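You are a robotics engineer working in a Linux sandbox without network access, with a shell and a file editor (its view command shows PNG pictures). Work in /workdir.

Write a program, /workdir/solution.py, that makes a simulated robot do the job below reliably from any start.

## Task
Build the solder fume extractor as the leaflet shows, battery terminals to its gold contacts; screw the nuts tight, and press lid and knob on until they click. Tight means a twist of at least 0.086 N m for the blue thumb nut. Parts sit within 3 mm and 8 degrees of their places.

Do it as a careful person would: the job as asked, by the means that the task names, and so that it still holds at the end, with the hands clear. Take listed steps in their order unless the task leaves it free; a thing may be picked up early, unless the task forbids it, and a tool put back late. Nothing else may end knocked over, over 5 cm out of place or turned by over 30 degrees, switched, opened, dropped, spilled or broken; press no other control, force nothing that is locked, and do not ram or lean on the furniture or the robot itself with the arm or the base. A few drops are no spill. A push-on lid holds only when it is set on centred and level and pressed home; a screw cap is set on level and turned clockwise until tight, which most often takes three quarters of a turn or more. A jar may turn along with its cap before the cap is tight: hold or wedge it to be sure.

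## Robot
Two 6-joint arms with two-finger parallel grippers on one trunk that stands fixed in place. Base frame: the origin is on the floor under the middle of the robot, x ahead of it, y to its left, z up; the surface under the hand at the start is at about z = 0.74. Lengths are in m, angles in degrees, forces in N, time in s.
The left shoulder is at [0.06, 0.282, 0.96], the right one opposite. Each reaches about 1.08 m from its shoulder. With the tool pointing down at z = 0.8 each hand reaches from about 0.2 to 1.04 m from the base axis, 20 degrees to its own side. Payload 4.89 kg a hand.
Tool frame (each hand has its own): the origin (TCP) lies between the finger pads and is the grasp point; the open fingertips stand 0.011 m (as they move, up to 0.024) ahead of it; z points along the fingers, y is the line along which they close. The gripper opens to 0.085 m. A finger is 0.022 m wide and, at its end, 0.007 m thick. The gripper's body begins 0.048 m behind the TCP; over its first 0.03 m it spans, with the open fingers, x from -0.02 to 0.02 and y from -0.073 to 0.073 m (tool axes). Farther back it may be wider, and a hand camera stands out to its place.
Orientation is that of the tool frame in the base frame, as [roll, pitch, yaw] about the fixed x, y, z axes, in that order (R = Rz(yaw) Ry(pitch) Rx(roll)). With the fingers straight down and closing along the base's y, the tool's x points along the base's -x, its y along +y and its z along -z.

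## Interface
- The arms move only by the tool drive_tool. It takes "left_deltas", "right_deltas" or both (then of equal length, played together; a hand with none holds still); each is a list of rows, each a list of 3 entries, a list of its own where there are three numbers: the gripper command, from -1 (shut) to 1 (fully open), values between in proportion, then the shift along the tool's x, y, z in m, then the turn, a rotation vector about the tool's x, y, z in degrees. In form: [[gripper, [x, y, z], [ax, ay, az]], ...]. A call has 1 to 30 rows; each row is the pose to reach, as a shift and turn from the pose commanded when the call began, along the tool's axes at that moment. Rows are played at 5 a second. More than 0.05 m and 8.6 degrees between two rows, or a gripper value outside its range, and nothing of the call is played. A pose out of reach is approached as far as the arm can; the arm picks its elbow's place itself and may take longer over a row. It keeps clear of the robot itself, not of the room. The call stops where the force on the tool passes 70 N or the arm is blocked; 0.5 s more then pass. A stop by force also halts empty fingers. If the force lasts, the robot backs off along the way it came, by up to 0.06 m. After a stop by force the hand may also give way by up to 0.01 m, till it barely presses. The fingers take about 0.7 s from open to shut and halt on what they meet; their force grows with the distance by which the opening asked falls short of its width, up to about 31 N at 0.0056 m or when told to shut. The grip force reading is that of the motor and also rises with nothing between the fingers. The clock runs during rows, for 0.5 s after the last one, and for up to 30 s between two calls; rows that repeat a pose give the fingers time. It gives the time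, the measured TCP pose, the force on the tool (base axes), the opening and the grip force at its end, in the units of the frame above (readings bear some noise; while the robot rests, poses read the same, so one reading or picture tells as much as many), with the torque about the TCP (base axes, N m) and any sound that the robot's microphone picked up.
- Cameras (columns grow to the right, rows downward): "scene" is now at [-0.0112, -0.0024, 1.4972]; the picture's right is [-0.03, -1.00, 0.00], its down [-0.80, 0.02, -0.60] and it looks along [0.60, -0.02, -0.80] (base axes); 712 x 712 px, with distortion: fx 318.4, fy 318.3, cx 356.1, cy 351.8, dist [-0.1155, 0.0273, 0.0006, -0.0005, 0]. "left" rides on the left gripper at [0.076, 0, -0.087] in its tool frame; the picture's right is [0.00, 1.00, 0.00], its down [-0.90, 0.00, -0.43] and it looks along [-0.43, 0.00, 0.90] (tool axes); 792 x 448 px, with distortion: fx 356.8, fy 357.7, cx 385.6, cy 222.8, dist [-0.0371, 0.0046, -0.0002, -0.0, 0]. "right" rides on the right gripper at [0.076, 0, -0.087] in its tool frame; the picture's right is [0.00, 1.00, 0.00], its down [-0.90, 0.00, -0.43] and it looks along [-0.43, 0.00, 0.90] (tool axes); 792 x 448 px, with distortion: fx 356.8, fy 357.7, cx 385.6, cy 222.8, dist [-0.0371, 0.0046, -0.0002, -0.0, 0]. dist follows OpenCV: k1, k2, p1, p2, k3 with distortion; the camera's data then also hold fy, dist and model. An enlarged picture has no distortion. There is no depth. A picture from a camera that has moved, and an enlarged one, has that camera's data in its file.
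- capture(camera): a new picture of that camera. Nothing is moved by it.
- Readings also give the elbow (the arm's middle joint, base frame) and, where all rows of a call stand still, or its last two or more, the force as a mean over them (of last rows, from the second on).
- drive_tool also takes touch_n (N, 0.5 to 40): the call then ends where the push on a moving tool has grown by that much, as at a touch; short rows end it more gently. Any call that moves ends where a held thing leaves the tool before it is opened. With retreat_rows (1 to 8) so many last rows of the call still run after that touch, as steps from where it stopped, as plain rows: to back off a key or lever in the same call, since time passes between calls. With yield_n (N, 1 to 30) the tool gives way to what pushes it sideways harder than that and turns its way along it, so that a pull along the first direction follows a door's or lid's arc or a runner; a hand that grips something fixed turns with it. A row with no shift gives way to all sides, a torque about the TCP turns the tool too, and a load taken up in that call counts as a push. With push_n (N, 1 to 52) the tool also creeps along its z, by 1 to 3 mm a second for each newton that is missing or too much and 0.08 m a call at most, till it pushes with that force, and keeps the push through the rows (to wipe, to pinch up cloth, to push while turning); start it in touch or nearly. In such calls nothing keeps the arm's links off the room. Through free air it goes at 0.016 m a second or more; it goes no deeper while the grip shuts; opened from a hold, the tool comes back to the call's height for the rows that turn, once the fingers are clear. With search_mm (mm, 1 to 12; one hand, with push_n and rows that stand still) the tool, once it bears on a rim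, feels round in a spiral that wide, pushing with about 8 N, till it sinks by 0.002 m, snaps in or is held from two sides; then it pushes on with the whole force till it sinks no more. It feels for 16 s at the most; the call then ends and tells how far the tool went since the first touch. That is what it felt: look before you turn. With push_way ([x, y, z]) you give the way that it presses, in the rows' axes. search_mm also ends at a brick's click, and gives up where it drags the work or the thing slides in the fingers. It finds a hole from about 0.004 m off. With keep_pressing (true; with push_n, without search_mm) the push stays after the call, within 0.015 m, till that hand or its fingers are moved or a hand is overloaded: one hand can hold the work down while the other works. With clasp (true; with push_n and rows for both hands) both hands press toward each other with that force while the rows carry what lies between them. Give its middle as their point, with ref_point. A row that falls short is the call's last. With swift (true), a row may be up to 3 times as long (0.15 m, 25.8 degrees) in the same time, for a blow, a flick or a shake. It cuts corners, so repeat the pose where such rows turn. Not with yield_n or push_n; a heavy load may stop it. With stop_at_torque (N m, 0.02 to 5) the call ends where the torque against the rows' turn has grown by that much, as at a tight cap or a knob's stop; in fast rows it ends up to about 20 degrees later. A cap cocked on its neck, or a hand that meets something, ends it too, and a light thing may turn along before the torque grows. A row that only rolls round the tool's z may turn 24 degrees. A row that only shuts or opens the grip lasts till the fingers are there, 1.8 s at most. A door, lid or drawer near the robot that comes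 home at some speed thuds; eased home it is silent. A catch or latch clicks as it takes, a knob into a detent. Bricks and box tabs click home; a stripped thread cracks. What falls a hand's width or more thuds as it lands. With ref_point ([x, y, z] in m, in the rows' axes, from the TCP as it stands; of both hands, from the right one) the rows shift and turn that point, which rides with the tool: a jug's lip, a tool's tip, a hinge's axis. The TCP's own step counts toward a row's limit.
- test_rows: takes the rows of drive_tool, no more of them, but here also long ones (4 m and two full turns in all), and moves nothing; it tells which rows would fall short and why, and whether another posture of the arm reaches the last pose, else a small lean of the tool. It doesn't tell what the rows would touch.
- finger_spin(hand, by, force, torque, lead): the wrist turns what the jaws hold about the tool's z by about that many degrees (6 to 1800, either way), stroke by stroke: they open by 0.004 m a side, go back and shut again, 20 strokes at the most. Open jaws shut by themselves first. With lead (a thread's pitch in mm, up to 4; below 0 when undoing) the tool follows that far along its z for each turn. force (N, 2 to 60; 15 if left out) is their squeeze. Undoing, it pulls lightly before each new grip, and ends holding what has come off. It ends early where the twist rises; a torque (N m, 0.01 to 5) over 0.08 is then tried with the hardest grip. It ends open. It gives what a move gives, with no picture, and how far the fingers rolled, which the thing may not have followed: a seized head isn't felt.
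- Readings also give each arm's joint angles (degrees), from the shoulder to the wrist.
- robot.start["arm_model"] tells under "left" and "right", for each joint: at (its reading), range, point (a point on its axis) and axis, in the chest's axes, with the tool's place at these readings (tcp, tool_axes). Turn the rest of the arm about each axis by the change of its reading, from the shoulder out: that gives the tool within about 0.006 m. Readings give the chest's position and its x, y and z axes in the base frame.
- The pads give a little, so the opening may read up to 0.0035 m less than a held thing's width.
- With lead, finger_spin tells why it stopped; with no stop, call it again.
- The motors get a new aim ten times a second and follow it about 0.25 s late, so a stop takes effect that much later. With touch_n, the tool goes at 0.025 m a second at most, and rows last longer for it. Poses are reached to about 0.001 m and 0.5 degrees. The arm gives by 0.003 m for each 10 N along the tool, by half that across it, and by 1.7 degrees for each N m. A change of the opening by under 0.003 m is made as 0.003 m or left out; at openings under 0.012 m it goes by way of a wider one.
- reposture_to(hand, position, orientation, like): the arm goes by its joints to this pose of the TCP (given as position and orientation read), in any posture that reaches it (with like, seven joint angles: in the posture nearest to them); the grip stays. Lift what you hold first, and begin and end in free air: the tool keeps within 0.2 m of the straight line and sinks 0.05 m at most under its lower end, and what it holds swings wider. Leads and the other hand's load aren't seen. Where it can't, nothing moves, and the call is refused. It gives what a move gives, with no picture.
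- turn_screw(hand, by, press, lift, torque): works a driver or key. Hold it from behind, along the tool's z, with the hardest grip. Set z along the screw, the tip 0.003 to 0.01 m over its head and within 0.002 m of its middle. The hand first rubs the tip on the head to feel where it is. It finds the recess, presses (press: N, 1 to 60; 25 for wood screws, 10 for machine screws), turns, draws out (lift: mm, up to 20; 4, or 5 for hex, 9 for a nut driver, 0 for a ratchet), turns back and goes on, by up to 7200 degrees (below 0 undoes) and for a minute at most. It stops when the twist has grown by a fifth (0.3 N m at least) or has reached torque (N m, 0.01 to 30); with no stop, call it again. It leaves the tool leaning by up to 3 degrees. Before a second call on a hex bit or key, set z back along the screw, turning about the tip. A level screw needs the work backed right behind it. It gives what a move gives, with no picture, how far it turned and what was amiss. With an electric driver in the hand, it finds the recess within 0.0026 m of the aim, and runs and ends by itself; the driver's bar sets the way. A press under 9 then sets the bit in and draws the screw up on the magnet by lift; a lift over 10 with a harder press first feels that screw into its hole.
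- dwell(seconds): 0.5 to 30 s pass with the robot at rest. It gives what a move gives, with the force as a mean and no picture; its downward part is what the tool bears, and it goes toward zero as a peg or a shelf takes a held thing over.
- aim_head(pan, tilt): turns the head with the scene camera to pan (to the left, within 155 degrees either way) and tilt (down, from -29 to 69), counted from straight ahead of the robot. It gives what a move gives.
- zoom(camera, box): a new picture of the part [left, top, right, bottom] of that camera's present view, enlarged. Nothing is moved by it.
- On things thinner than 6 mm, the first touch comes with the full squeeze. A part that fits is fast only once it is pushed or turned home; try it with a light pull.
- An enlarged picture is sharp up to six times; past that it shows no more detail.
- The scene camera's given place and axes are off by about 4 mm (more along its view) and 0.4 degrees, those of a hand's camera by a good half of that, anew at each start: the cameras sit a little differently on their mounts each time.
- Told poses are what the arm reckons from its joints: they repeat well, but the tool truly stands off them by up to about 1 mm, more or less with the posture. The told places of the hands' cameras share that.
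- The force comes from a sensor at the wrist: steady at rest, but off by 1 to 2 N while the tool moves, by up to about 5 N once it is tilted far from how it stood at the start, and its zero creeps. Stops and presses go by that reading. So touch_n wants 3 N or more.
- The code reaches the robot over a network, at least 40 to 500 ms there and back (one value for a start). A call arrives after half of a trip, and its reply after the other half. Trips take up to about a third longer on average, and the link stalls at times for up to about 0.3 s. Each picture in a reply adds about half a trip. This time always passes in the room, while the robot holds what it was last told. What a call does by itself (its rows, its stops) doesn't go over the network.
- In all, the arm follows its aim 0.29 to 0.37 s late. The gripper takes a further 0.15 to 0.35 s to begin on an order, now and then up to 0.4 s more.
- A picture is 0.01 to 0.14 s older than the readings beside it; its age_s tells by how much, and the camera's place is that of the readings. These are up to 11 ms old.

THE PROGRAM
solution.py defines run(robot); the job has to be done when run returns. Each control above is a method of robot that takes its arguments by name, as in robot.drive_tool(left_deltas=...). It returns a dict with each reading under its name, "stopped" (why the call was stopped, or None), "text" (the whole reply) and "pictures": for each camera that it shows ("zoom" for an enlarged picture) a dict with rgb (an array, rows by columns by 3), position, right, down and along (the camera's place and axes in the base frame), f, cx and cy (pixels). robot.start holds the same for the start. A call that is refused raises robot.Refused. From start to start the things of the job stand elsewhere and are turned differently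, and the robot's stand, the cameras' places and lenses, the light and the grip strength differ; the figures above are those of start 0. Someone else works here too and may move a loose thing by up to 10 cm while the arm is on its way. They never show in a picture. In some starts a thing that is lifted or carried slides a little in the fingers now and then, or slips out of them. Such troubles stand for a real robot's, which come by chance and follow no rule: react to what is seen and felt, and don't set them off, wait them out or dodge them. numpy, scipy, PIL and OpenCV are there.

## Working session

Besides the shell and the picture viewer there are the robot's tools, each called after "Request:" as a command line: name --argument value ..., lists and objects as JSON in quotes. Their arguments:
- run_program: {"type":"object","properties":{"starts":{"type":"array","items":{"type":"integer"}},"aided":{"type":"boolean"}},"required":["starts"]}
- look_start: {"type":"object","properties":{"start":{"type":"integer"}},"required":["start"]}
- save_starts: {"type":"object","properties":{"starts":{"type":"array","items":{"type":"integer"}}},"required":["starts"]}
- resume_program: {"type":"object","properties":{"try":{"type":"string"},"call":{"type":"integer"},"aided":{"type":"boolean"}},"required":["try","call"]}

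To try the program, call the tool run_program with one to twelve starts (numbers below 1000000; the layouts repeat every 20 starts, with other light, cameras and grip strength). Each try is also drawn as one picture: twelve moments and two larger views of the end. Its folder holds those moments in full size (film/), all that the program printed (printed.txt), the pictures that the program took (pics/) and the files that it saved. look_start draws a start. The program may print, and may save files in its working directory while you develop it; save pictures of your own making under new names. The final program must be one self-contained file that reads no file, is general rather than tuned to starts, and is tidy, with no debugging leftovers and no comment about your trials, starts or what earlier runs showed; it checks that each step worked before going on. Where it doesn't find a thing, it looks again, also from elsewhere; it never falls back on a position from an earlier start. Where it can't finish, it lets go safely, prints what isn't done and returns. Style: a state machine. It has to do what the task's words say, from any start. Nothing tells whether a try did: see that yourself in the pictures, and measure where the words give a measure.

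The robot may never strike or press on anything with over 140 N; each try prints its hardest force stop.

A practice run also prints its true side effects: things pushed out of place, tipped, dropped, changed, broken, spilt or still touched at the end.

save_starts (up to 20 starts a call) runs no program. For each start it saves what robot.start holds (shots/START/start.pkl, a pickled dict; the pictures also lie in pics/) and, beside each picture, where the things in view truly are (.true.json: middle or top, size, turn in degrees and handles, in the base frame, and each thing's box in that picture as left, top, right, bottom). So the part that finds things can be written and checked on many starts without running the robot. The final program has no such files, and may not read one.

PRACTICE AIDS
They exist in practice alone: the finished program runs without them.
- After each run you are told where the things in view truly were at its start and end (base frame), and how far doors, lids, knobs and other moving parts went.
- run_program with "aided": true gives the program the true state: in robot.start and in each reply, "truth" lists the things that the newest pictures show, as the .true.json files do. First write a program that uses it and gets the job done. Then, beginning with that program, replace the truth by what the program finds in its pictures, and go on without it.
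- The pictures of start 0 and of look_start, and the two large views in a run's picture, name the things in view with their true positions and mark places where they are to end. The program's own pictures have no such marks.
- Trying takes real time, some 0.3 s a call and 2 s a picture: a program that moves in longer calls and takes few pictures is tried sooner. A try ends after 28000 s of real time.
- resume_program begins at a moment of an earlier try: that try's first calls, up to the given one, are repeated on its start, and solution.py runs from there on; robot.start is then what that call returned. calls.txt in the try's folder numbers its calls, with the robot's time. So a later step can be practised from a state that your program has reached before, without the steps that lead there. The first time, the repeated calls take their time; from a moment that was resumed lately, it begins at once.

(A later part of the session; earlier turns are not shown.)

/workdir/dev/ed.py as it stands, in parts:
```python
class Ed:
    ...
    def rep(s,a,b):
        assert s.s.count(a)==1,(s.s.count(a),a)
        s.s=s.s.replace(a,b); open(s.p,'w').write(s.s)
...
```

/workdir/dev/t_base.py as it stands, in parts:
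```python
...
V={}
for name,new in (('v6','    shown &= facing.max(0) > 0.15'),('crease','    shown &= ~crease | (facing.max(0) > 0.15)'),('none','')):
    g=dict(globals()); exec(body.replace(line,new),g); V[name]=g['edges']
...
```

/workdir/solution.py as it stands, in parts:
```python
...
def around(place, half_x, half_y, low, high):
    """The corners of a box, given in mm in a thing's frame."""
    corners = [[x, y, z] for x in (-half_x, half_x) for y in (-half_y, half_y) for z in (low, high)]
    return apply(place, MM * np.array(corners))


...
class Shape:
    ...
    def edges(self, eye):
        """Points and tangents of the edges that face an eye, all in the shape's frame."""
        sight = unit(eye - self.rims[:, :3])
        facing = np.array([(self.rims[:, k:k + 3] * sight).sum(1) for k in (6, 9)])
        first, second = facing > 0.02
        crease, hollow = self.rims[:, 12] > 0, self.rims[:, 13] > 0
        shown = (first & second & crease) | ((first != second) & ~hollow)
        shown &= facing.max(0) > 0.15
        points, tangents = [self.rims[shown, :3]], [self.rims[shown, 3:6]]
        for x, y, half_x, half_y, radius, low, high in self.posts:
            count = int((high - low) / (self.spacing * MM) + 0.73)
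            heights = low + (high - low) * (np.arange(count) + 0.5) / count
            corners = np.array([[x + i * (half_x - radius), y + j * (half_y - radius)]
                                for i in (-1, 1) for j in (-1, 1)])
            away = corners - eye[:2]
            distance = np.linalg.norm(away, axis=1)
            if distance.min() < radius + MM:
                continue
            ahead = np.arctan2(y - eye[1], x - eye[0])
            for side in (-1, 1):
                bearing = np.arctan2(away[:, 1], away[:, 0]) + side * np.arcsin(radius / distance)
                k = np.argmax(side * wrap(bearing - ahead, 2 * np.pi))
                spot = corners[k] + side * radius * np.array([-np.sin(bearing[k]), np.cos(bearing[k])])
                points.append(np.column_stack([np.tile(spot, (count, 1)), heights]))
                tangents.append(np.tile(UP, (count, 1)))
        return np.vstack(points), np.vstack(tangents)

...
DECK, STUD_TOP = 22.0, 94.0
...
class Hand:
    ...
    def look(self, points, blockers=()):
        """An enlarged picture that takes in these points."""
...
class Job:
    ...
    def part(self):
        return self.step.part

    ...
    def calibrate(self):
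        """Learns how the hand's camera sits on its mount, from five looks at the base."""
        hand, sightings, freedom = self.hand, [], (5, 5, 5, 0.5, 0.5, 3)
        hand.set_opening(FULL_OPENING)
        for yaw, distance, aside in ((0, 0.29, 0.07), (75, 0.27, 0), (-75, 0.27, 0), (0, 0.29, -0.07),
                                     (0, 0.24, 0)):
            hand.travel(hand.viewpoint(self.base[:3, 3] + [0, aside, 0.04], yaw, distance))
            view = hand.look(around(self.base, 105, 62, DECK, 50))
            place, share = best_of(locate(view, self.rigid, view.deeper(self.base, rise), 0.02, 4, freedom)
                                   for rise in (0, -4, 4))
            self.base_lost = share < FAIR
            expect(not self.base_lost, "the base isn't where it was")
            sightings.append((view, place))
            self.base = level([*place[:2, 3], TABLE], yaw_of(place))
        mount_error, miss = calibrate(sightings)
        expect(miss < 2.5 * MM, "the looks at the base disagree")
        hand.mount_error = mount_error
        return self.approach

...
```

```bash
cd /workdir/dev; sed -n 361,700p src/e_job.py
```

```text
        view = hand.look(part.corners(hand.pose @ self.held, 9))
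        guess, swing = hand.pose @ self.held, 2 if part.symmetry else 0
        freedom = (2, 2, 2, 0.15, 0.15, swing)
        fits = [locate(view, part.shape, view.deeper(guess, rise), 2 * MM, swing, freedom)
                for rise in (0, -2.5, 2.5)]
        if best_of(fits)[1] < 0.9:
            shifts = grid(1.2 * MM, 0.008, 0.0025, 0.018) @ hand.pose[:3, :3].T
            turns = grid(4, 0, 24, 0) @ hand.pose[:3, :3].T
            fits += [refine([view], part.shape, start, (3, 3, 3, 3, 3, swing), 2 * MM)
                     for _, start in ranked([view], part.shape, guess, shifts, turns, 1.2 * MM, 6, 2 * MM)]
        place, share = best_of(fits, guess)
        if share < FAIR:
            return None
        self.held = inverse(hand.pose) @ place
        view.blockers.append((part.shape, place))
        return view

    # ---- putting it on

    def over_seat(self, height):
        """The tool's pose that has the part's underside so many mm above the table, over its seat."""
        spot = MM * np.array([*self.step.seat[:2], height])
        return self.base @ level(spot, self.twist) @ inverse(self.held)

    def height(self):
        """How many mm above the table the held part's underside is."""
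        return ((self.hand.pose @ self.held)[2, 3] - self.base[2, 3]) / MM

    def carry(self):
        """Takes the part to a place high over its seat and finds the base from there."""
        hand = self.hand
        self.twist = self.placement(hand, self.held)[1]
        hand.travel(self.over_seat(135))
        self.check_hold()
        expect(self.see_base(reach=0.015), "the base isn't where it was")
        return self.align

    def align(self):
        """Brings the part just over its guide, measuring part and base from the same place."""
        hand, hover = self.hand, self.part.entry + 8
        hand.move(self.over_seat(max(self.height(), hover)))
        for _ in range(4):
            touched = hand.feel(self.over_seat(hover), 5 * MM)
            if touched:
                hand.move(shifted(hand.pose, UP * 0.008))
            close_view = self.see_held()
            expect(close_view, "it doesn't sit in the fingers as it should")
            expect(self.see_base(close_view=close_view), "the base isn't where it was")
            if gap(hand.pose, self.over_seat(hover)) < 4 * MM and not touched:
                return self.insert
        raise Trouble("it doesn't keep still over its seat")

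    def insert(self):
        """Lowers the part by feel; where it catches on its guide, eases it on."""
        hand, step, entry = self.hand, self.step, self.part.entry
        rest = step.seat[2] + step.proud
        if hand.feel(self.over_seat(entry + 2), 2 * MM):
            return self.retry
        hand.settle(self.over_seat(entry + 2), 0.35 * MM)
        for _ in range(4):
            touched = (self.sink(entry - 5, MM) or self.sink(rest + 3, 3 * MM)
                       or self.sink(step.seat[2] - 5, MM))
            self.check_hold()
            caught = self.height()
            if not touched or caught < rest + 2:
                return self.press if step.fixing == "press" else self.release
            hand.push(8, 4)
            if self.height() > caught - 1.5 and self.misses:
                hand.push(8, 3, search_mm=3)
            hand.relax()
            if self.height() > caught - 1.5:
                break
        return self.retry

    def sink(self, height, stride):
        """Lowers the part to this height, unless it touches before. Gives whether it did."""
        drop = (self.height() - height) * MM
        return drop > 0 and self.hand.feel(shifted(self.hand.pose, -UP * drop), stride)

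    def retry(self):
        """Lifts a part that didn't go on, to line it up again."""
        self.misses += 1
        self.hand.move(shifted(self.hand.pose, UP * (self.part.entry + 8 - self.height()) * MM), stride=0.005)
        expect(self.misses <= 3, "it doesn't go on")
        return self.align

    def press(self):
        """Pushes the held part home till it clicks."""
        if self.misses:
            self.hand.push(PRESS[0], 3, search_mm=3)
        self.push_home()
        if not self.home and self.see_held() and self.height() > self.part.entry - 3:
            return self.retry
        return self.release

    def push_home(self):
        for force in PRESS:
            if not self.hand.heard("snap", "click"):
                self.hand.push(force, 8)
        self.hand.relax()
        self.home = self.hand.heard("snap", "click")

    def release(self):
        hand = self.hand
        hand.work_fingers((self.part.width + 8) * MM)
        self.at, self.held, self.placed = hand.pose @ self.held, None, True
        hand.move(hand.above(hand.pose, max(0.875, hand.pose[2, 3] + 0.03)), stride=0.015)
        return self.verify

    def seat_views(self):
        """Yields close views of the seat from one side after another, with the base measured anew."""
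        hand = self.hand
        for yaw in (None, 0, 70, -70):
            if yaw is not None:
                hand.set_opening(FULL_OPENING)
                hand.travel(hand.viewpoint(self.seat[:3, 3], yaw, 0.21))
            elif gap(hand.pose, self.seat) > 0.02:
                continue
            if self.see_base(reach=8 * MM):
                yield hand.look(self.part.corners(self.seat, 12), [(self.assembly.shape, self.base)])

    def see_placed(self, view):
        """Measures the part at its seat. Gives whether it is there."""
        part = self.part
        swing, play = 3 if part.symmetry else 0, 0.1 if part is NUT else 1
        fits = [locate(view, part.shape, shifted(self.seat, UP * rise * MM), play * 2 * MM, swing,
                       (play, play, 4, 1, 1, swing)) for rise in (0, 4, 9)]
        place, share = best_of(fits, self.seat)
        if share < SEATED or likeness(view, part.shape, part.colour, place) < FAINT:
            return False
        self.at = place
        return True

    def sits(self):
        """Whether the part was last seen fit to stay on its seat, or to be screwed or pressed home."""
        off, symmetry = inverse(self.seat) @ self.at, self.part.symmetry
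        slack = 2.0 if self.step.fixing == "lay" else 3.5
        skew = max(tilt_of(off), abs(wrap(yaw_of(off), symmetry)) if symmetry else 0)
        return max(gap(off, pose()) / MM, off[2, 3] / MM - self.step.proud, skew / 2) < slack

    def verify(self):
        """Looks whether the part sits as it should, and sends for what is still to be done to it."""
        step, part = self.step, self.part
        self.placed = any(map(self.see_placed, self.seat_views())) or self.home
        self.fallen = not self.placed
        expect(self.placed, "it isn't on its seat")
        if not (self.home or step.fixing == "lay" and self.sits()):
            self.fixings += 1
            expect(self.fixings <= 5, "it doesn't go home")
            if not self.sits():
                return self.reclaim
            return self.screw if step.fixing == "screw" else self.tamp
        self.assembly.shape.cover(part.shape, step.seat, with_edges=False)
        self.rigid.cover(part.shape, step.seat, with_edges=step.fixing != "lay")
        self.todo.pop(0)
        self.begin_step()
        return (self.resume() or self.survey) if self.todo else self.finish

    def screw(self):
        """Takes the nut on its stud and turns it down till it is tight."""
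        hand, opening = self.hand, (NUT.width + 9) * MM
        rise = max(0.0, self.step.proud - PITCH * self.rolled / 360) + NUT.tips + 0.5
        goal = downward(self.seat[:3, 3] + UP * (rise * MM + finger_reach(NUT.width * MM)), 90)
        hand.set_opening(opening)
        hand.move(shifted(goal, UP * 0.025))
        expect(not hand.feel(goal, 3 * MM), "a finger met something on the way down")
        hand.settle(goal, 0.35 * MM)
        for _ in range(3):
            reply = self.robot.finger_spin(hand=hand.side, by=1440, force=15, torque=NUT_TORQUE, lead=PITCH)
            stopped = hand.read(reply)
            self.rolled += reply["fingers rolled"]
            if stopped:
                break
        self.home = "torque" in (stopped or "") and self.rolled > LEAST_TURN
        hand.work_fingers(opening)
        hand.move(shifted(hand.pose, UP * 0.03), stride=0.015)
        hand.move(downward(hand.pose[:3, 3], 0))
        return self.verify

    def tamp(self):
        """Presses a part that is on, but not home, with the tips of the shut fingers."""
        hand = self.hand
        spot = apply(self.at, UP * self.part.height * MM) + UP * finger_reach(0)
        goal = downward(spot, wrap(yaw_of(self.base), 180))
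        hand.set_opening(0)
        hand.travel(shifted(goal, UP * 0.015))
        hand.feel(shifted(goal, -UP * 0.005), MM)
        self.push_home()
        hand.move(hand.above(hand.pose, 0.875), stride=0.015)
        hand.work_fingers(FULL_OPENING)
        return self.verify

    # ---- righting a part that has fallen

    def lookouts(self):
        """Yields sights of the table: of where the part was lost, of all of it, then piece by piece."""
        yield self.hand_sights(self.at[:3, 3])
        yield self.head_sights()
        yield from self.scouting()

    def suspects(self):
        """Yields what may be the fallen part, each as the view that shows it and a pose."""
        shape, tried = self.part.shape, []
        step = max(2 * MM, shape.extent() / 11)
        cell = grid(step, CELL / 2, CELL / 2, 0) + UP * shape.cores[0][2:4].min()
        ledges = [*apply(self.base, MM * np.array(LEDGES)),
                  *(apply(at, UP * part.height * MM) for part, at in self.loose if gap(at, self.at) < 0.08)]
        for sights in self.lookouts():
            finds = []
            for view, cells in sights:
                view.blockers += self.things()
                for middle in (*cells, *ledges):
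                    place, merit = search_fallen([view], self.part, middle + cell, step, range(0, 181, 30))
                    if merit > FAINT and self.in_bounds(place):
                        finds.append((merit - 2 * gap(place, self.at), view, place))
            for _, view, place in sorted(finds, key=lambda find: -find[0])[:3]:
                if all(np.linalg.norm(place[:3, 3] - at) > 0.015 for at in tried):
                    tried.append(place[:3, 3])
                    yield view, place

    def examine(self, first_view, guess):
        """Looks closely at a suspect from the two sides that show it best. Gives its pose and merit."""
        shape, back = self.part.shape, inverse(self.base)
        middle = pose(apply(guess, shape.middle()))
        hand = self.reach_for(middle[:3, 3])
        if hand.mount_error is None:
            self.calibrate()
        step, size = max(1.5 * MM, shape.extent() / 12), shape.extent() / MM + 15
        line = [first_view.deeper(middle, rise) for rise in np.arange(-30, 31, step / MM)]
        line = [spot for spot in line if spot[2, 3] > TABLE]
        frame = np.vstack([around(end, size, size, 0, 0) for end in (line[0], line[-1])])

        def cost(tool):
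            eye = (back @ tool @ hand.mount)[:3, 3]
            hidden = self.assembly.shape.hides(apply(back @ guess, shape.skin()), eye, 0)
            return 5 * hidden.mean() + self.awkwardness(hand, tool, 1)

        views = []
        tools = [self.vantage(middle[:3, 3], yaw, 0.23) for yaw in (0, 70, -70, 135, -135)]
        for tool in sorted(tools, key=cost)[:2]:
            hand.travel(tool)
            views.append(hand.look(frame, self.things()))
        spots = np.vstack([apply(spot, grid(step, 0.013, 0.013, 0)) for spot in line])
        hunch = UP + self.at[:3, 2] * [6, 6, 0]     # strong if it was just laid on its side
        return search_fallen(views, self.part, spots, step, range(0, 181, 15), hunch)

    def see_tray(self):
        """Looks whether the rim of a tray is near the part."""
        self.tray, spot = [], np.array([*self.at[:2, 3], TABLE])
        view = self.hand.look(around(level(spot), 150, 150, 0, 10), self.things())
        rough = [locate(view, TRAY, level(spot + [x, y, 0]), 0.07, 9, (10, 10, 0, 0, 0, 4))[0]
                 for x, y in product((-0.07, 0.07), repeat=2)]
        fits = [locate(view, TRAY, place, 0.01, 3, (3, 3, 0, 0, 0, 2))[0] for place in rough]
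        place, score = best_of((place, contrast(view, TRAY, place)[1]) for place in fits)
        if score > SURE:
            self.tray = [(TRAY, place)]

    def seek(self):
        """Finds the fallen part and how it lies: on its seat, or anywhere about."""
        view = next(self.seat_views(), None)
        expect(view, "the base isn't where it was")
        if not self.see_placed(view):
            finds = (self.examine(*suspect) for suspect in self.suspects())
            self.at = next((place for place, merit in finds if merit > LIKELY), None)
            if self.at is None:
                print(f"{self.part.name}: it is nowhere to be seen")
                return self.finish
            self.see_tray()
        in_doubt = self.step.fixing == "lay" and self.setbacks > 2
        return self.verify if self.sits() and not in_doubt else self.reclaim

    def reclaim(self):
        """Goes for a part that was found out of its place."""
        self.placed, self.fallen = False, tilt_of(self.at) > 4
        if self.fallen:
            return self.pick_up
        self.at = level(self.at[:3, 3], yaw_of(self.at))
        self.loose.append((self.part, self.at))
        return self.measure

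    def pick_up(self):
        """Takes the fallen part in the way that brings it nearest to standing upright."""
        self.rightings += 1
        expect(self.rightings <= 7, "it doesn't stay upright")
        options = []
        for cost, tool, width, rest in righting_grasps(self.part, self.at):
            room = self.clearance(tool, width + 10 * MM)
            for hand in self.hands:
                extra = self.doubt(tool) + 1.5 * self.awkwardness(hand, tool, room) - (hand is self.hand)
                options.append((cost + extra, hand, tool, width, rest))
        _, hand, tool, width, self.rest = min(options, key=lambda option: option[0])
        self.use(hand).set_opening(width + 10 * MM)
        hand.travel(shifted(tool @ pose([0, 0, -0.04]), UP * 0.02))
        self.take(tool, width, FINGER_DEPTH)
        return self.set_down

    def set_down(self):
        """Sets the held part on the bare table in front of the trays, with the wrist well above it."""
        hand, shape = self.hand, self.part.shape
        axes = turn([0, 0, 80 * hand.sign]) @ self.rest
        offset = [*(-axes @ shape.middle())[:2], -(shape.rims[:, :3] @ axes[2]).min()]
        spots = [np.array([self.base[0, 3] - back, hand.sign * aside, TABLE])
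                 for back, aside in product((0.2, 0.25), (0.06, 0.12))]
        goals = [pose(spot + offset, axes) @ inverse(self.held) for spot in spots]
        goal = max(goals, key=lambda tool: min(self.clearance(tool, FULL_OPENING), 0.01))
        hand.travel(shifted(goal, UP * 0.04))
        self.check_hold()
        if not hand.feel(shifted(goal, UP * 0.005), 3 * MM):
            hand.feel(shifted(goal, -UP * 0.008), MM)
        hand.work_fingers(hand.width + 14 * MM)
        self.at, self.held = goal @ self.held, None
        hand.move(shifted(hand.pose @ pose([0, 0, -0.05]), UP * 0.01), stride=0.01)
        return self.seek

    # ---- setbacks and the end

    def recover(self):
        """Backs off after a setback and picks up the work from what is known."""
        hand = self.hand
        if self.held is not None and not hand.holds():
            self.at, self.held, self.fallen = hand.pose @ self.held, None, True
        if self.held is None:
            hand.work_fingers(hand.opening + 8 * MM)
        elif not self.base_lost and self.setbacks > 1:
            self.fallen = True
        hand.move(hand.above(hand.pose), stride=0.015)
        near_by = self.base_lost and self.base is not None and self.setbacks % 2
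        return self.resume() or (self.scout if near_by else self.survey)

    def finish(self):
        """Puts down what is still held and takes the hands away."""
        if self.held is not None and self.hand.holds():
            self.set_down()
        for hand in sorted(self.hands, key=lambda hand: hand is not self.hand):
            hand.park()
        return None


def run(robot):
    Job(robot).run()
```

```bash
cd /workdir/dev; cat src/c_parts.py src/d_hand.py; cat ed.py build.py
```

```text
# ---------------------------------------------------------------- the kit

# The base's frame lies on the table under its middle, with x toward the knob
# and y toward the gold contacts. A part's frame lies under its middle. All in mm.
DECK, STUD_TOP = 22.0, 94.0
STACK_X, BAY_X, SHAFT_X = -42.0, 30.0, 70.0
CORNERS = [(-25, -25), (25, 25), (-25, 25), (25, -25)]


def base_shape():
    shape = Shape(2.0)
    shape.body(87.85, 45.8, 9.75, [(0, 0), (0, 20.4), (0.2, 21.2), (0.8, 21.8), (1.6, DECK)], foot=False)
    shape.posts.clear()
    shape.core(87.85, 45.8, 9.75, 0, 20.4)
    for k, half in enumerate((9, 15.5, 18, 19, 18, 15.5, 9)):
        for y in (6 * k - 19.24, 6 * k - 16.76):
            shape.line((STACK_X - half, y), (STACK_X + half, y), DECK)
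    shape.body(15.75, 26.85, 0, [(0, DECK), (0, 29.8)], at=(BAY_X, 0), foot=False)
    shape.spacing = 0.8
    for x, y in CORNERS:
        at = (STACK_X + x, y)
        shape.round(2.05, [(0, 85), (0, 92.7), (1.09, STUD_TOP)], at=at, foot=False)
        shape.disc(0.96, STUD_TOP, at).core(2.05, 2.05, 2.05, DECK, 92.7, at)
    at = (SHAFT_X, 0)
    shape.round(2.88, [(0, 28), (0, 34.8), (0.88, 35.8)], at=at, foot=False)
    shape.disc(2.0, 35.8, at).core(2.88, 2.88, 2.88, DECK, 34.8, at)
    hexagon = [(SHAFT_X + 6.05 * np.sin(a), 6.05 * np.cos(a)) for a in np.arange(7) * np.pi / 3]
    for start, end in zip(hexagon, hexagon[1:]):
        shape.line(start, end, 24.05)
    return shape


def frame_shape(height, opening):
    """The square frame with four holes that duct, fan and guard share."""
    shape = Shape(0.8)
    for at in CORNERS:
        shape.disc(2.57, height, at).disc(2.57, 0, at)
    shape.spacing = 1.5
    shape.body(29.87, 29.87, 5.2, [(0, 0.2), (0, height - 0.25), (0.25, height)])
    return shape.core(29.87, 29.87, 5.2, 0, height - 0.25).disc(opening, 0)


def duct_shape():
    return frame_shape(32, 25.57).disc(25.57, 32)


def fan_shape():
    shape = frame_shape(25, 28.23).disc(28.23, 25).disc(10.47, 24.4).disc(12.4, 0)
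    for side in (-1.38, 1.38):
        for a, b in ((13, 25), (-25, -13)):
            shape.line((a, side), (b, side), 25).line((side, a), (side, b), 25)
    return shape.patch("yellow", 5, 5, 25).patch("black", 5, 5, 0)


def guard_shape():
    shape = frame_shape(2.9, 19.87).round(21.97, [(0, 2.9), (0, 13)], foot=False).core(22, 22, 22, 2.9, 13)
    for radius in (19.87, 16.03, 14.07, 10.45, 8.49):
        shape.disc(radius, 13)
    return shape


def drum_shape(radius, profile, spacing, **options):
    shape = Shape(spacing).round(radius, profile, **options)
    radius -= profile[1][0] / 2
    return shape.core(radius, radius, radius, profile[0][1], profile[1][1])


def carbon_shape():
    return drum_shape(23, [(0, 0), (0, 16)], 1.5).disc(21.55, 16).disc(20.3, 13.9)


def dust_shape():
    return drum_shape(23.05, [(0, 2.9), (0, 14.1), (0.9, 15)], 1.5).round(20.2, [(0, 0), (0, 2.9)])


def nut_shape():
    shape = drum_shape(8.85, [(0, 8.3), (0, 19.2), (1.0, 20.4)], 0.8, bevels=True).disc(2.31, 20.4)
    return shape.round(4.5, [(0, 0), (0, 8.3)]).disc(2.2, 0).patch("brass", 2.6, 2.6, 1.5)


def knob_shape():
    return drum_shape(10, [(0, 0), (0.52, 15.4), (1.57, 17.3)], 0.8).disc(8.43, 17.3).disc(4.05, 0)


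def box_shape(half_x, half_y, radius, height, bevel, at=(0, 0)):
    shape = Shape(1.3).body(half_x, half_y, radius, [(0, 0), (0, height - bevel), (bevel, height)], at=at)
    return shape.core(half_x, half_y, radius, 0, height - bevel, at)


def battery_shape():
    shape = box_shape(12.92, 22.53, 1, 17.3, 1.0, (0, -1.5))
    shape.mark(11.05, 4.82, 0, 17.3, (0, 12.75)).patch("pale", 7, 2, 17.3, (0, 12.75))
    return shape.patch("green", 7, 2, 0, (0, 12.75)).patch("green", 7, 2, 0, (0, -15.75))


def lid_shape():
    return box_shape(18.19, 29.36, 0, 21, 0.25).mark(16.2, 27.4, 0, 0)


def tray_shape():
    """The rim of a tray, which a finger may meet beside a fallen part."""
    shape = Shape(3).body(105, 100, 12, [(1.5, 0), (0, 11)]).core(103, 98, 12, 0, 1)
    for side in (-1, 1):
        shape.core(2, 93, 0, 0, 12, (103 * side, 0)).core(98, 2, 0, 0, 12, (0, 98 * side))
    return shape


def leaflet_shape():
    """The room that the leaflet takes up behind its front foot, in steps."""
    shape = Shape()
    for k in range(6):
        shape.core(96 - 16 * k, 210, 0, 44 * k, 44 * k + 44, (96, 0))
    return shape


@dataclass(eq=False)
class Part:
    name: str
    shape: Shape
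    colour: str
    height: float       # mm
    width: float        # mm between the fingers, along the part's y
    symmetry: float     # degrees after which it looks the same; 0 if it is round
    tips: float = 0     # mm from its underside up to the fingertips that hold it
    entry: float = 0    # mm: the height at which it meets its guide on the base
    lanes: float = 90   # degrees between the hand's headings that fit on the base

    def corners(self, place, margin):
        """The corners of a box round it, with a margin in mm."""
        half = self.shape.cores[0][2:4] / MM + margin
        return around(place, *half, -margin / 2, self.height + margin / 2)


@dataclass(eq=False)
class Step:
    part: Part
    seat: tuple         # mm, in the base's frame
    fixing: str = "lay"
    proud: float = 0    # mm by which it rests above its seat until it is screwed or pressed home


CARBON = Part("carbon filter", carbon_shape(), "black", 16, 46, 0, tips=6, entry=26)
DUST = Part("dust filter", dust_shape(), "white", 15, 46, 0, tips=5, entry=38)
DUCT = Part("fan duct", duct_shape(), "orange", 32, 60, 90, tips=14, entry=STUD_TOP)
FAN = Part("fan", fan_shape(), "black", 25, 60, 90, tips=9, entry=STUD_TOP)
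GUARD = Part("finger guard", guard_shape(), "orange", 13, 44, 90, tips=4.5, entry=STUD_TOP)
NUT = Part("thumb nut", nut_shape(), "blue", 20.4, 17.7, 0, tips=12, entry=STUD_TOP)
BATTERY = Part("battery", battery_shape(), "green", 17.3, 48, 360, tips=9.5, entry=30, lanes=360)
LID = Part("battery lid", lid_shape(), "orange", 21, 58.6, 180, tips=9.5, entry=30, lanes=180)
KNOB = Part("speed knob", knob_shape(), "grey", 17.3, 19.2, 0, tips=6, entry=35.8, lanes=180)
TRAY = tray_shape()
STEPS = [
    Step(CARBON, (STACK_X, 0, DECK)),
    Step(DUST, (STACK_X, 0, 35)),
    Step(DUCT, (STACK_X, 0, DECK)),
    Step(FAN, (STACK_X, 0, 54)),
    Step(GUARD, (STACK_X, 0, 79.3)),
    *[Step(NUT, (STACK_X + x, y, 82.2), "screw", proud=3.6) for x, y in CORNERS],
    Step(BATTERY, (BAY_X, 0, DECK)),
    Step(LID, (BAY_X, 0, DECK), "press", proud=2),
    Step(KNOB, (SHAFT_X, 0, 26), "press", proud=9),
]
PRESS = (14, 21, 28, 38)    # N: the pushes that are tried for a click
PITCH = 0.7                 # mm
NUT_TORQUE = 0.13           # N m: safely above the 0.086 that counts as tight
LEAST_TURN = 1080           # degrees: a nut that stops sooner has jammed


# -------------------------------------------------------------- the hands

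FULL_OPENING = 0.0852
TRAVEL_HEIGHT = 0.91
FINGER_DEPTH = 0.028    # how far a part may reach in between the fingers
WRIST_RANGE = 170       # degrees to either side of the arm's plane


class Trouble(Exception):
    """A step didn't work out as planned."""


def expect(fact, otherwise):
    if not fact:
        raise Trouble(otherwise)


def finger_reach(opening):
    """How far the fingertips stand ahead of the TCP; they swing forward as they close."""
    return 0.0572 * np.sqrt(1 - (opening / 0.1143 - 0.103) ** 2) - 0.0328


def finger_shape(opening):
    """The two fingers with their links, in the tool's frame."""
    inner, tip = opening / 2 / MM, finger_reach(opening) / MM
    shape = Shape()
    for side in (-1, 1):
        shape.core(11, 4.5, 0, tip - 38, tip, (0, side * (inner + 4)))
        shape.core(14, 12, 0, tip - 45, tip - 18, (0, side * (inner + 15)))
        shape.core(20, 23, 0, -70, tip - 37, (0, side * (inner + 23)))
    return shape


def hand_points(opening):
    """Points round the fingers, the gripper's body and the camera, in the tool's frame."""
    shape = finger_shape(opening).core(45, 45, 40, -290, -78).core(22, 25, 0, -120, -68, (76, 0))
    rings = [(outline(half_x, half_y, radius, 6)[0] + (x, y), z)
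             for x, y, half_x, half_y, radius, *heights in np.array(shape.cores) / MM for z in heights]
    return MM * np.vstack([np.column_stack([ring, np.full(len(ring), z)]) for ring, z in rings])


def righting_grasps(part, place):
    """Yields grasps on a fallen part after which it can be set down on a face, at best on its underside.

    Each is a cost, the tool's pose, the width gripped, and the part's axes when it is set down by
    a tool that closes along y.
    """
    shape = part.shape
    topple = 14 if np.ptp(shape.cores[0][5:]) < 6 * MM else 0   # too thin to stand on its side
    spins = [0] if part.symmetry else np.arange(0, 90, 15) - np.degrees(np.arctan2(place[2, 1], place[2, 0]))
    for face, spin, lean in product(Rotation.create_group("O").as_matrix(), spins, range(-20, 71, 5)):
        rest = turn([0, -topple * face[0, 2], 0]) @ face @ turn([0, 0, spin])
        across, _, along = axes = (downward(0, 0)[:3, :3] @ turn([0, lean, 0])).T
        up = rest @ place[2, :3]
        slant = np.degrees(np.arccos(np.clip(-along @ up, -1, 1)))
        if slant > 35:
            continue
        points, middle = shape.rims[:, :3] @ rest.T, rest @ shape.middle()
        sides = points[points[:, 2] > points[:, 2].min() + 4 * MM, 1]
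        width = np.ptp(sides)
        deepest = ((points - middle) @ along).min() + FINGER_DEPTH
        for aside, past in ((0, 9), (0, 3), (6, 7), (-6, 7)):
            tip = middle + across * aside * MM + along * min(past * MM, deepest)
            for normal, room in ((UP, 4 * MM), (up, 2 * MM)):
                droop = 11 * MM * abs(across @ normal) + (width / 2 + 13 * MM) * abs(normal[1])
                tip = tip + normal * max(0.0, (points @ normal).min() + room + droop - tip @ normal)
            tip[1] = middle[1] = (sides.min() + sides.max()) / 2
            miss = np.linalg.norm(tip - middle - along * min(9 * MM, deepest)) / MM
            cost = 10 * (1 - face[2, 2]) + (lean / 45) ** 2 + (slant / 30) ** 2 + (miss / 6) ** 2
            tool = pose(tip - along * finger_reach(width), axes.T)
            yield cost, place @ pose(axes=rest.T) @ tool, width, rest


def zoom(robot, camera, pixels, lens):
    """Enlarges the smallest part of a camera's view that holds these pixels."""
    size = np.array(lens["rgb"].shape[1::-1])
    low, high = np.clip(pixels.min(0), 0, size), np.clip(pixels.max(0), 0, size)
    half = size * np.clip(((high - low) / size).max(), 1 / 6, 1) / 2
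    middle = np.clip((low + high) / 2, half, size - half)
    box = [int(round(v)) for v in (*(middle - half), *(middle + half))]
    return robot.zoom(camera=camera, box=box)["pictures"]["zoom"]


class Hand:
    """One arm with its gripper and camera, driven by poses in the base frame."""

    def __init__(self, robot, side, sounds):
        self.robot, self.side, self.sounds = robot, side, sounds
        self.sign = 1 if side == "left" else -1
        self.grip = 1.0
        self.width = 0.0    # of the thing last seized
        self.mount_error = None
        self.read(robot.dwell(seconds=0.5))
        self.lens = robot.capture(camera=side)["pictures"][side]
        self.mount = inverse(self.pose) @ View(self.lens).told

    def read(self, reply):
        """Takes in a reply's readings. Gives why the call was stopped, or None."""
        axes = Rotation.from_euler("xyz", reply[f"{self.side}_orientation"], degrees=True)
        self.pose = pose(reply[f"{self.side}_position"], axes.as_matrix())
        self.opening = reply[f"{self.side}_opening"]
        self.sounds += [line for line in reply["text"].splitlines() if line.startswith("heard")]
        return reply["stopped"]

    def heard(self, *words):
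        return any(word in sound for sound in self.sounds for word in words)

    def heading(self, position):
        """Which way the arm's plane points when the tool hangs at this position."""
        ahead, aside = position[0] - 0.06, position[1] - self.sign * 0.42
        return np.degrees(np.arctan2(aside, ahead) + self.sign * np.arcsin(0.1335 / np.hypot(ahead, aside)))

    def wrist_angle(self, tool):
        return wrap(yaw_of(tool) - self.heading(tool[:3, 3]))

    def reaches(self, tool):
        """Whether the wrist turns that far, and the arm keeps off the other one's side."""
        return abs(self.wrist_angle(tool)) <= WRIST_RANGE and self.sign * tool[1, 3] >= -0.28

    def play(self, path, **options):
        """Drives through a list of poses. Gives why it was stopped, or None."""
        for first in range(0, len(path), 30):
            steps = [inverse(self.pose) @ goal for goal in path[first:first + 30]]
            rows = [[self.grip, step[:3, 3].tolist(), turn_of(step[:3, :3]).tolist()] for step in steps]
            stopped = self.read(self.robot.drive_tool(**{f"{self.side}_deltas": rows}, **options))
            if stopped:
                return stopped
        return None

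    def line(self, start, goal, stride):
        """Poses along a straight line; the wrist turns the way that its joint allows."""
        yaws = [self.heading(p[:3, 3]) + self.wrist_angle(p) for p in (start, goal)]
        leans = [turn_of(downward(0, yaw)[:3, :3].T @ p[:3, :3]) for yaw, p in zip(yaws, (start, goal))]
        swing = abs(yaws[1] - yaws[0]) + np.linalg.norm(leans[1] - leans[0])
        count = int(max(np.linalg.norm(goal[:3, 3] - start[:3, 3]) / stride, swing / 8.0)) + 1
        path = []
        for share in np.arange(1, count + 1) / count:
            step = downward(start[:3, 3] + share * (goal[:3, 3] - start[:3, 3]),
                            yaws[0] + share * (yaws[1] - yaws[0]))
            path.append(step @ pose(axes=turn(leans[0] + share * (leans[1] - leans[0]))))
        return path

    def move(self, *goals, stride=0.03):
        """Goes through free air from goal to goal."""
        for route in (goals, goals[-1:]):
            path, start = [], self.pose
            for goal in route:
                path += self.line(start, goal, stride)
                start = goal
            stopped = self.play(path + path[-1:])
            expect(not stopped, f"the {self.side} hand was stopped: {stopped}")
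            if np.linalg.norm(self.pose[:3, 3] - start[:3, 3]) < 3 * MM:
                return
        raise Trouble(f"the {self.side} hand doesn't get there")

    def above(self, tool, height=TRAVEL_HEIGHT):
        return shifted(tool, UP * max(height - tool[2, 3], 0))

    def travel(self, goal):
        """Goes up, across above everything on the table, and down to the goal."""
        corners = [self.above(p) for p in (self.pose, goal) if p[2, 3] < TRAVEL_HEIGHT - MM]
        self.move(*corners, goal)

    def settle(self, goal, tolerance):
        """Corrects the last fractions of a millimetre, which the joints' friction leaves."""
        for _ in range(5):
            shift = goal[:3, 3] - self.pose[:3, 3]
            swing = turn_of(goal[:3, :3] @ self.pose[:3, :3].T)
            if np.linalg.norm(shift[:2]) < tolerance and abs(swing[2]) < 0.4:
                return
            self.play([nudged(self.pose, 0.65 * np.array([*shift, *np.radians(swing)]))])

    def feel(self, goal, stride):
        """Goes toward a pose till it touches something. Gives whether it did."""
        return self.play(self.line(self.pose, goal, stride), touch_n=4) is not None

    def push(self, force, rows, **options):
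        """Presses along the tool for so many rows; the push lasts after the call."""
        self.play([self.pose] * rows, push_n=force, **options)

    def relax(self):
        self.push(2, 8)

    def set_opening(self, opening):
        """Sets what the fingers are told from the next move on."""
        self.grip = float(np.clip(2 * opening / FULL_OPENING - 1, -1, 1))

    def work_fingers(self, opening):
        self.set_opening(opening)
        self.play([self.pose] * 3)

    def seize(self, width):
        self.width = width
        self.work_fingers(width - 10 * MM)

    def holds(self):
        """Whether the fingers are still halted by the thing that they seized."""
        told = (self.grip + 1) / 2 * FULL_OPENING
        return abs(self.opening - self.width) < 4 * MM and self.opening > told + 4 * MM

    def look(self, points, blockers=()):
        """An enlarged picture that takes in these points."""
        local = apply(inverse(self.pose @ self.mount), points)
        pixels = self.lens["f"] * local[:, :2] / np.maximum(local[:, 2:], 0.02)
        picture = zoom(self.robot, self.side, pixels + [self.lens["cx"], self.lens["cy"]], self.lens)
        view = View(picture, self.mount_error, blockers)
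        self.pose = view.told @ inverse(self.mount)
        view.blockers.append((finger_shape(self.opening), self.pose))
        return view

    def viewpoint(self, target, yaw, distance, angle=25):
        """The pose from which the camera sees a target at this distance and angle off the vertical."""
        axes = downward(0, yaw)[:3, :3]
        ray = np.array([-np.sin(np.radians(angle)), 0, np.cos(np.radians(angle))])
        return pose(target - axes @ (self.mount[:3, 3] + distance * ray), axes)

    def park(self):
        """Gets out of the way of the other hand and of the head camera."""
        goal = downward([0.44, self.sign * 0.42, 1.05], 0)
        if gap(self.pose, goal) > 0.01:
            self.travel(goal)


class Ed:
    def __init__(s,p): s.p='/workdir/dev/src/'+p+'.py'; s.s=open(s.p).read()
    def rep(s,a,b):
        assert s.s.count(a)==1,(s.s.count(a),a)
        s.s=s.s.replace(a,b); open(s.p,'w').write(s.s)
    def between(s,a,b,new):
        assert s.s.count(a)==1,(s.s.count(a),a)
        i=s.s.index(a); j=s.s.index(b,i+1)
        s.s=s.s[:i]+new+s.s[j:]; open(s.p,'w').write(s.s)
import sys,pickle
src=''.join(open(f'/workdir/dev/src/{f}.py').read() for f in ('a_geom','b_view','c_parts','d_hand','e_job'))
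if 'final' not in sys.argv:
    spy=open('/workdir/dev/src/z_spy.py').read()
    if len(sys.argv)>2:
        S=pickle.load(open(f'/workdir/runs/{sys.argv[1]}/snaps.pkl','rb'))
        spy=spy.replace('RESUME=None','RESUME=%r'%S[int(sys.argv[2])])
    src+=spy
    for extra in sys.argv[3:]: src+=open(extra).read()
open('/workdir/solution.py','w').write(src)
compile(src,'s','exec')
```

```bash
cd /workdir/dev; python3 - <<'E'
from ed import Ed
Ed('a_geom').rep("shown &= facing.max(0) > 0.15","shown &= ~crease | (facing.max(0) > 0.15)")
Ed('e_job').rep("view = hand.look(around(self.base, 105, 62, DECK, 50))","view = hand.look(around(self.base, 105, 62, DECK, 50), [(self.part.shape, self.at)])")
E
python3 build.py final; awk 'length>110' ../solution.py | wc -l; diff final_v6.py ../solution.py; cp ../solution.py final_v7.py; cp -r src src_v7; python3 -m pyflakes ../solution.py 2>&1 | head
```

```text
0
235c235
<         shown &= facing.max(0) > 0.15
---
>         shown &= ~crease | (facing.max(0) > 0.15)
1251c1251
<             view = hand.look(around(self.base, 105, 62, DECK, 50))
---
>             view = hand.look(around(self.base, 105, 62, DECK, 50), [(self.part.shape, self.at)])
python3.13: No module named pyflakes
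```

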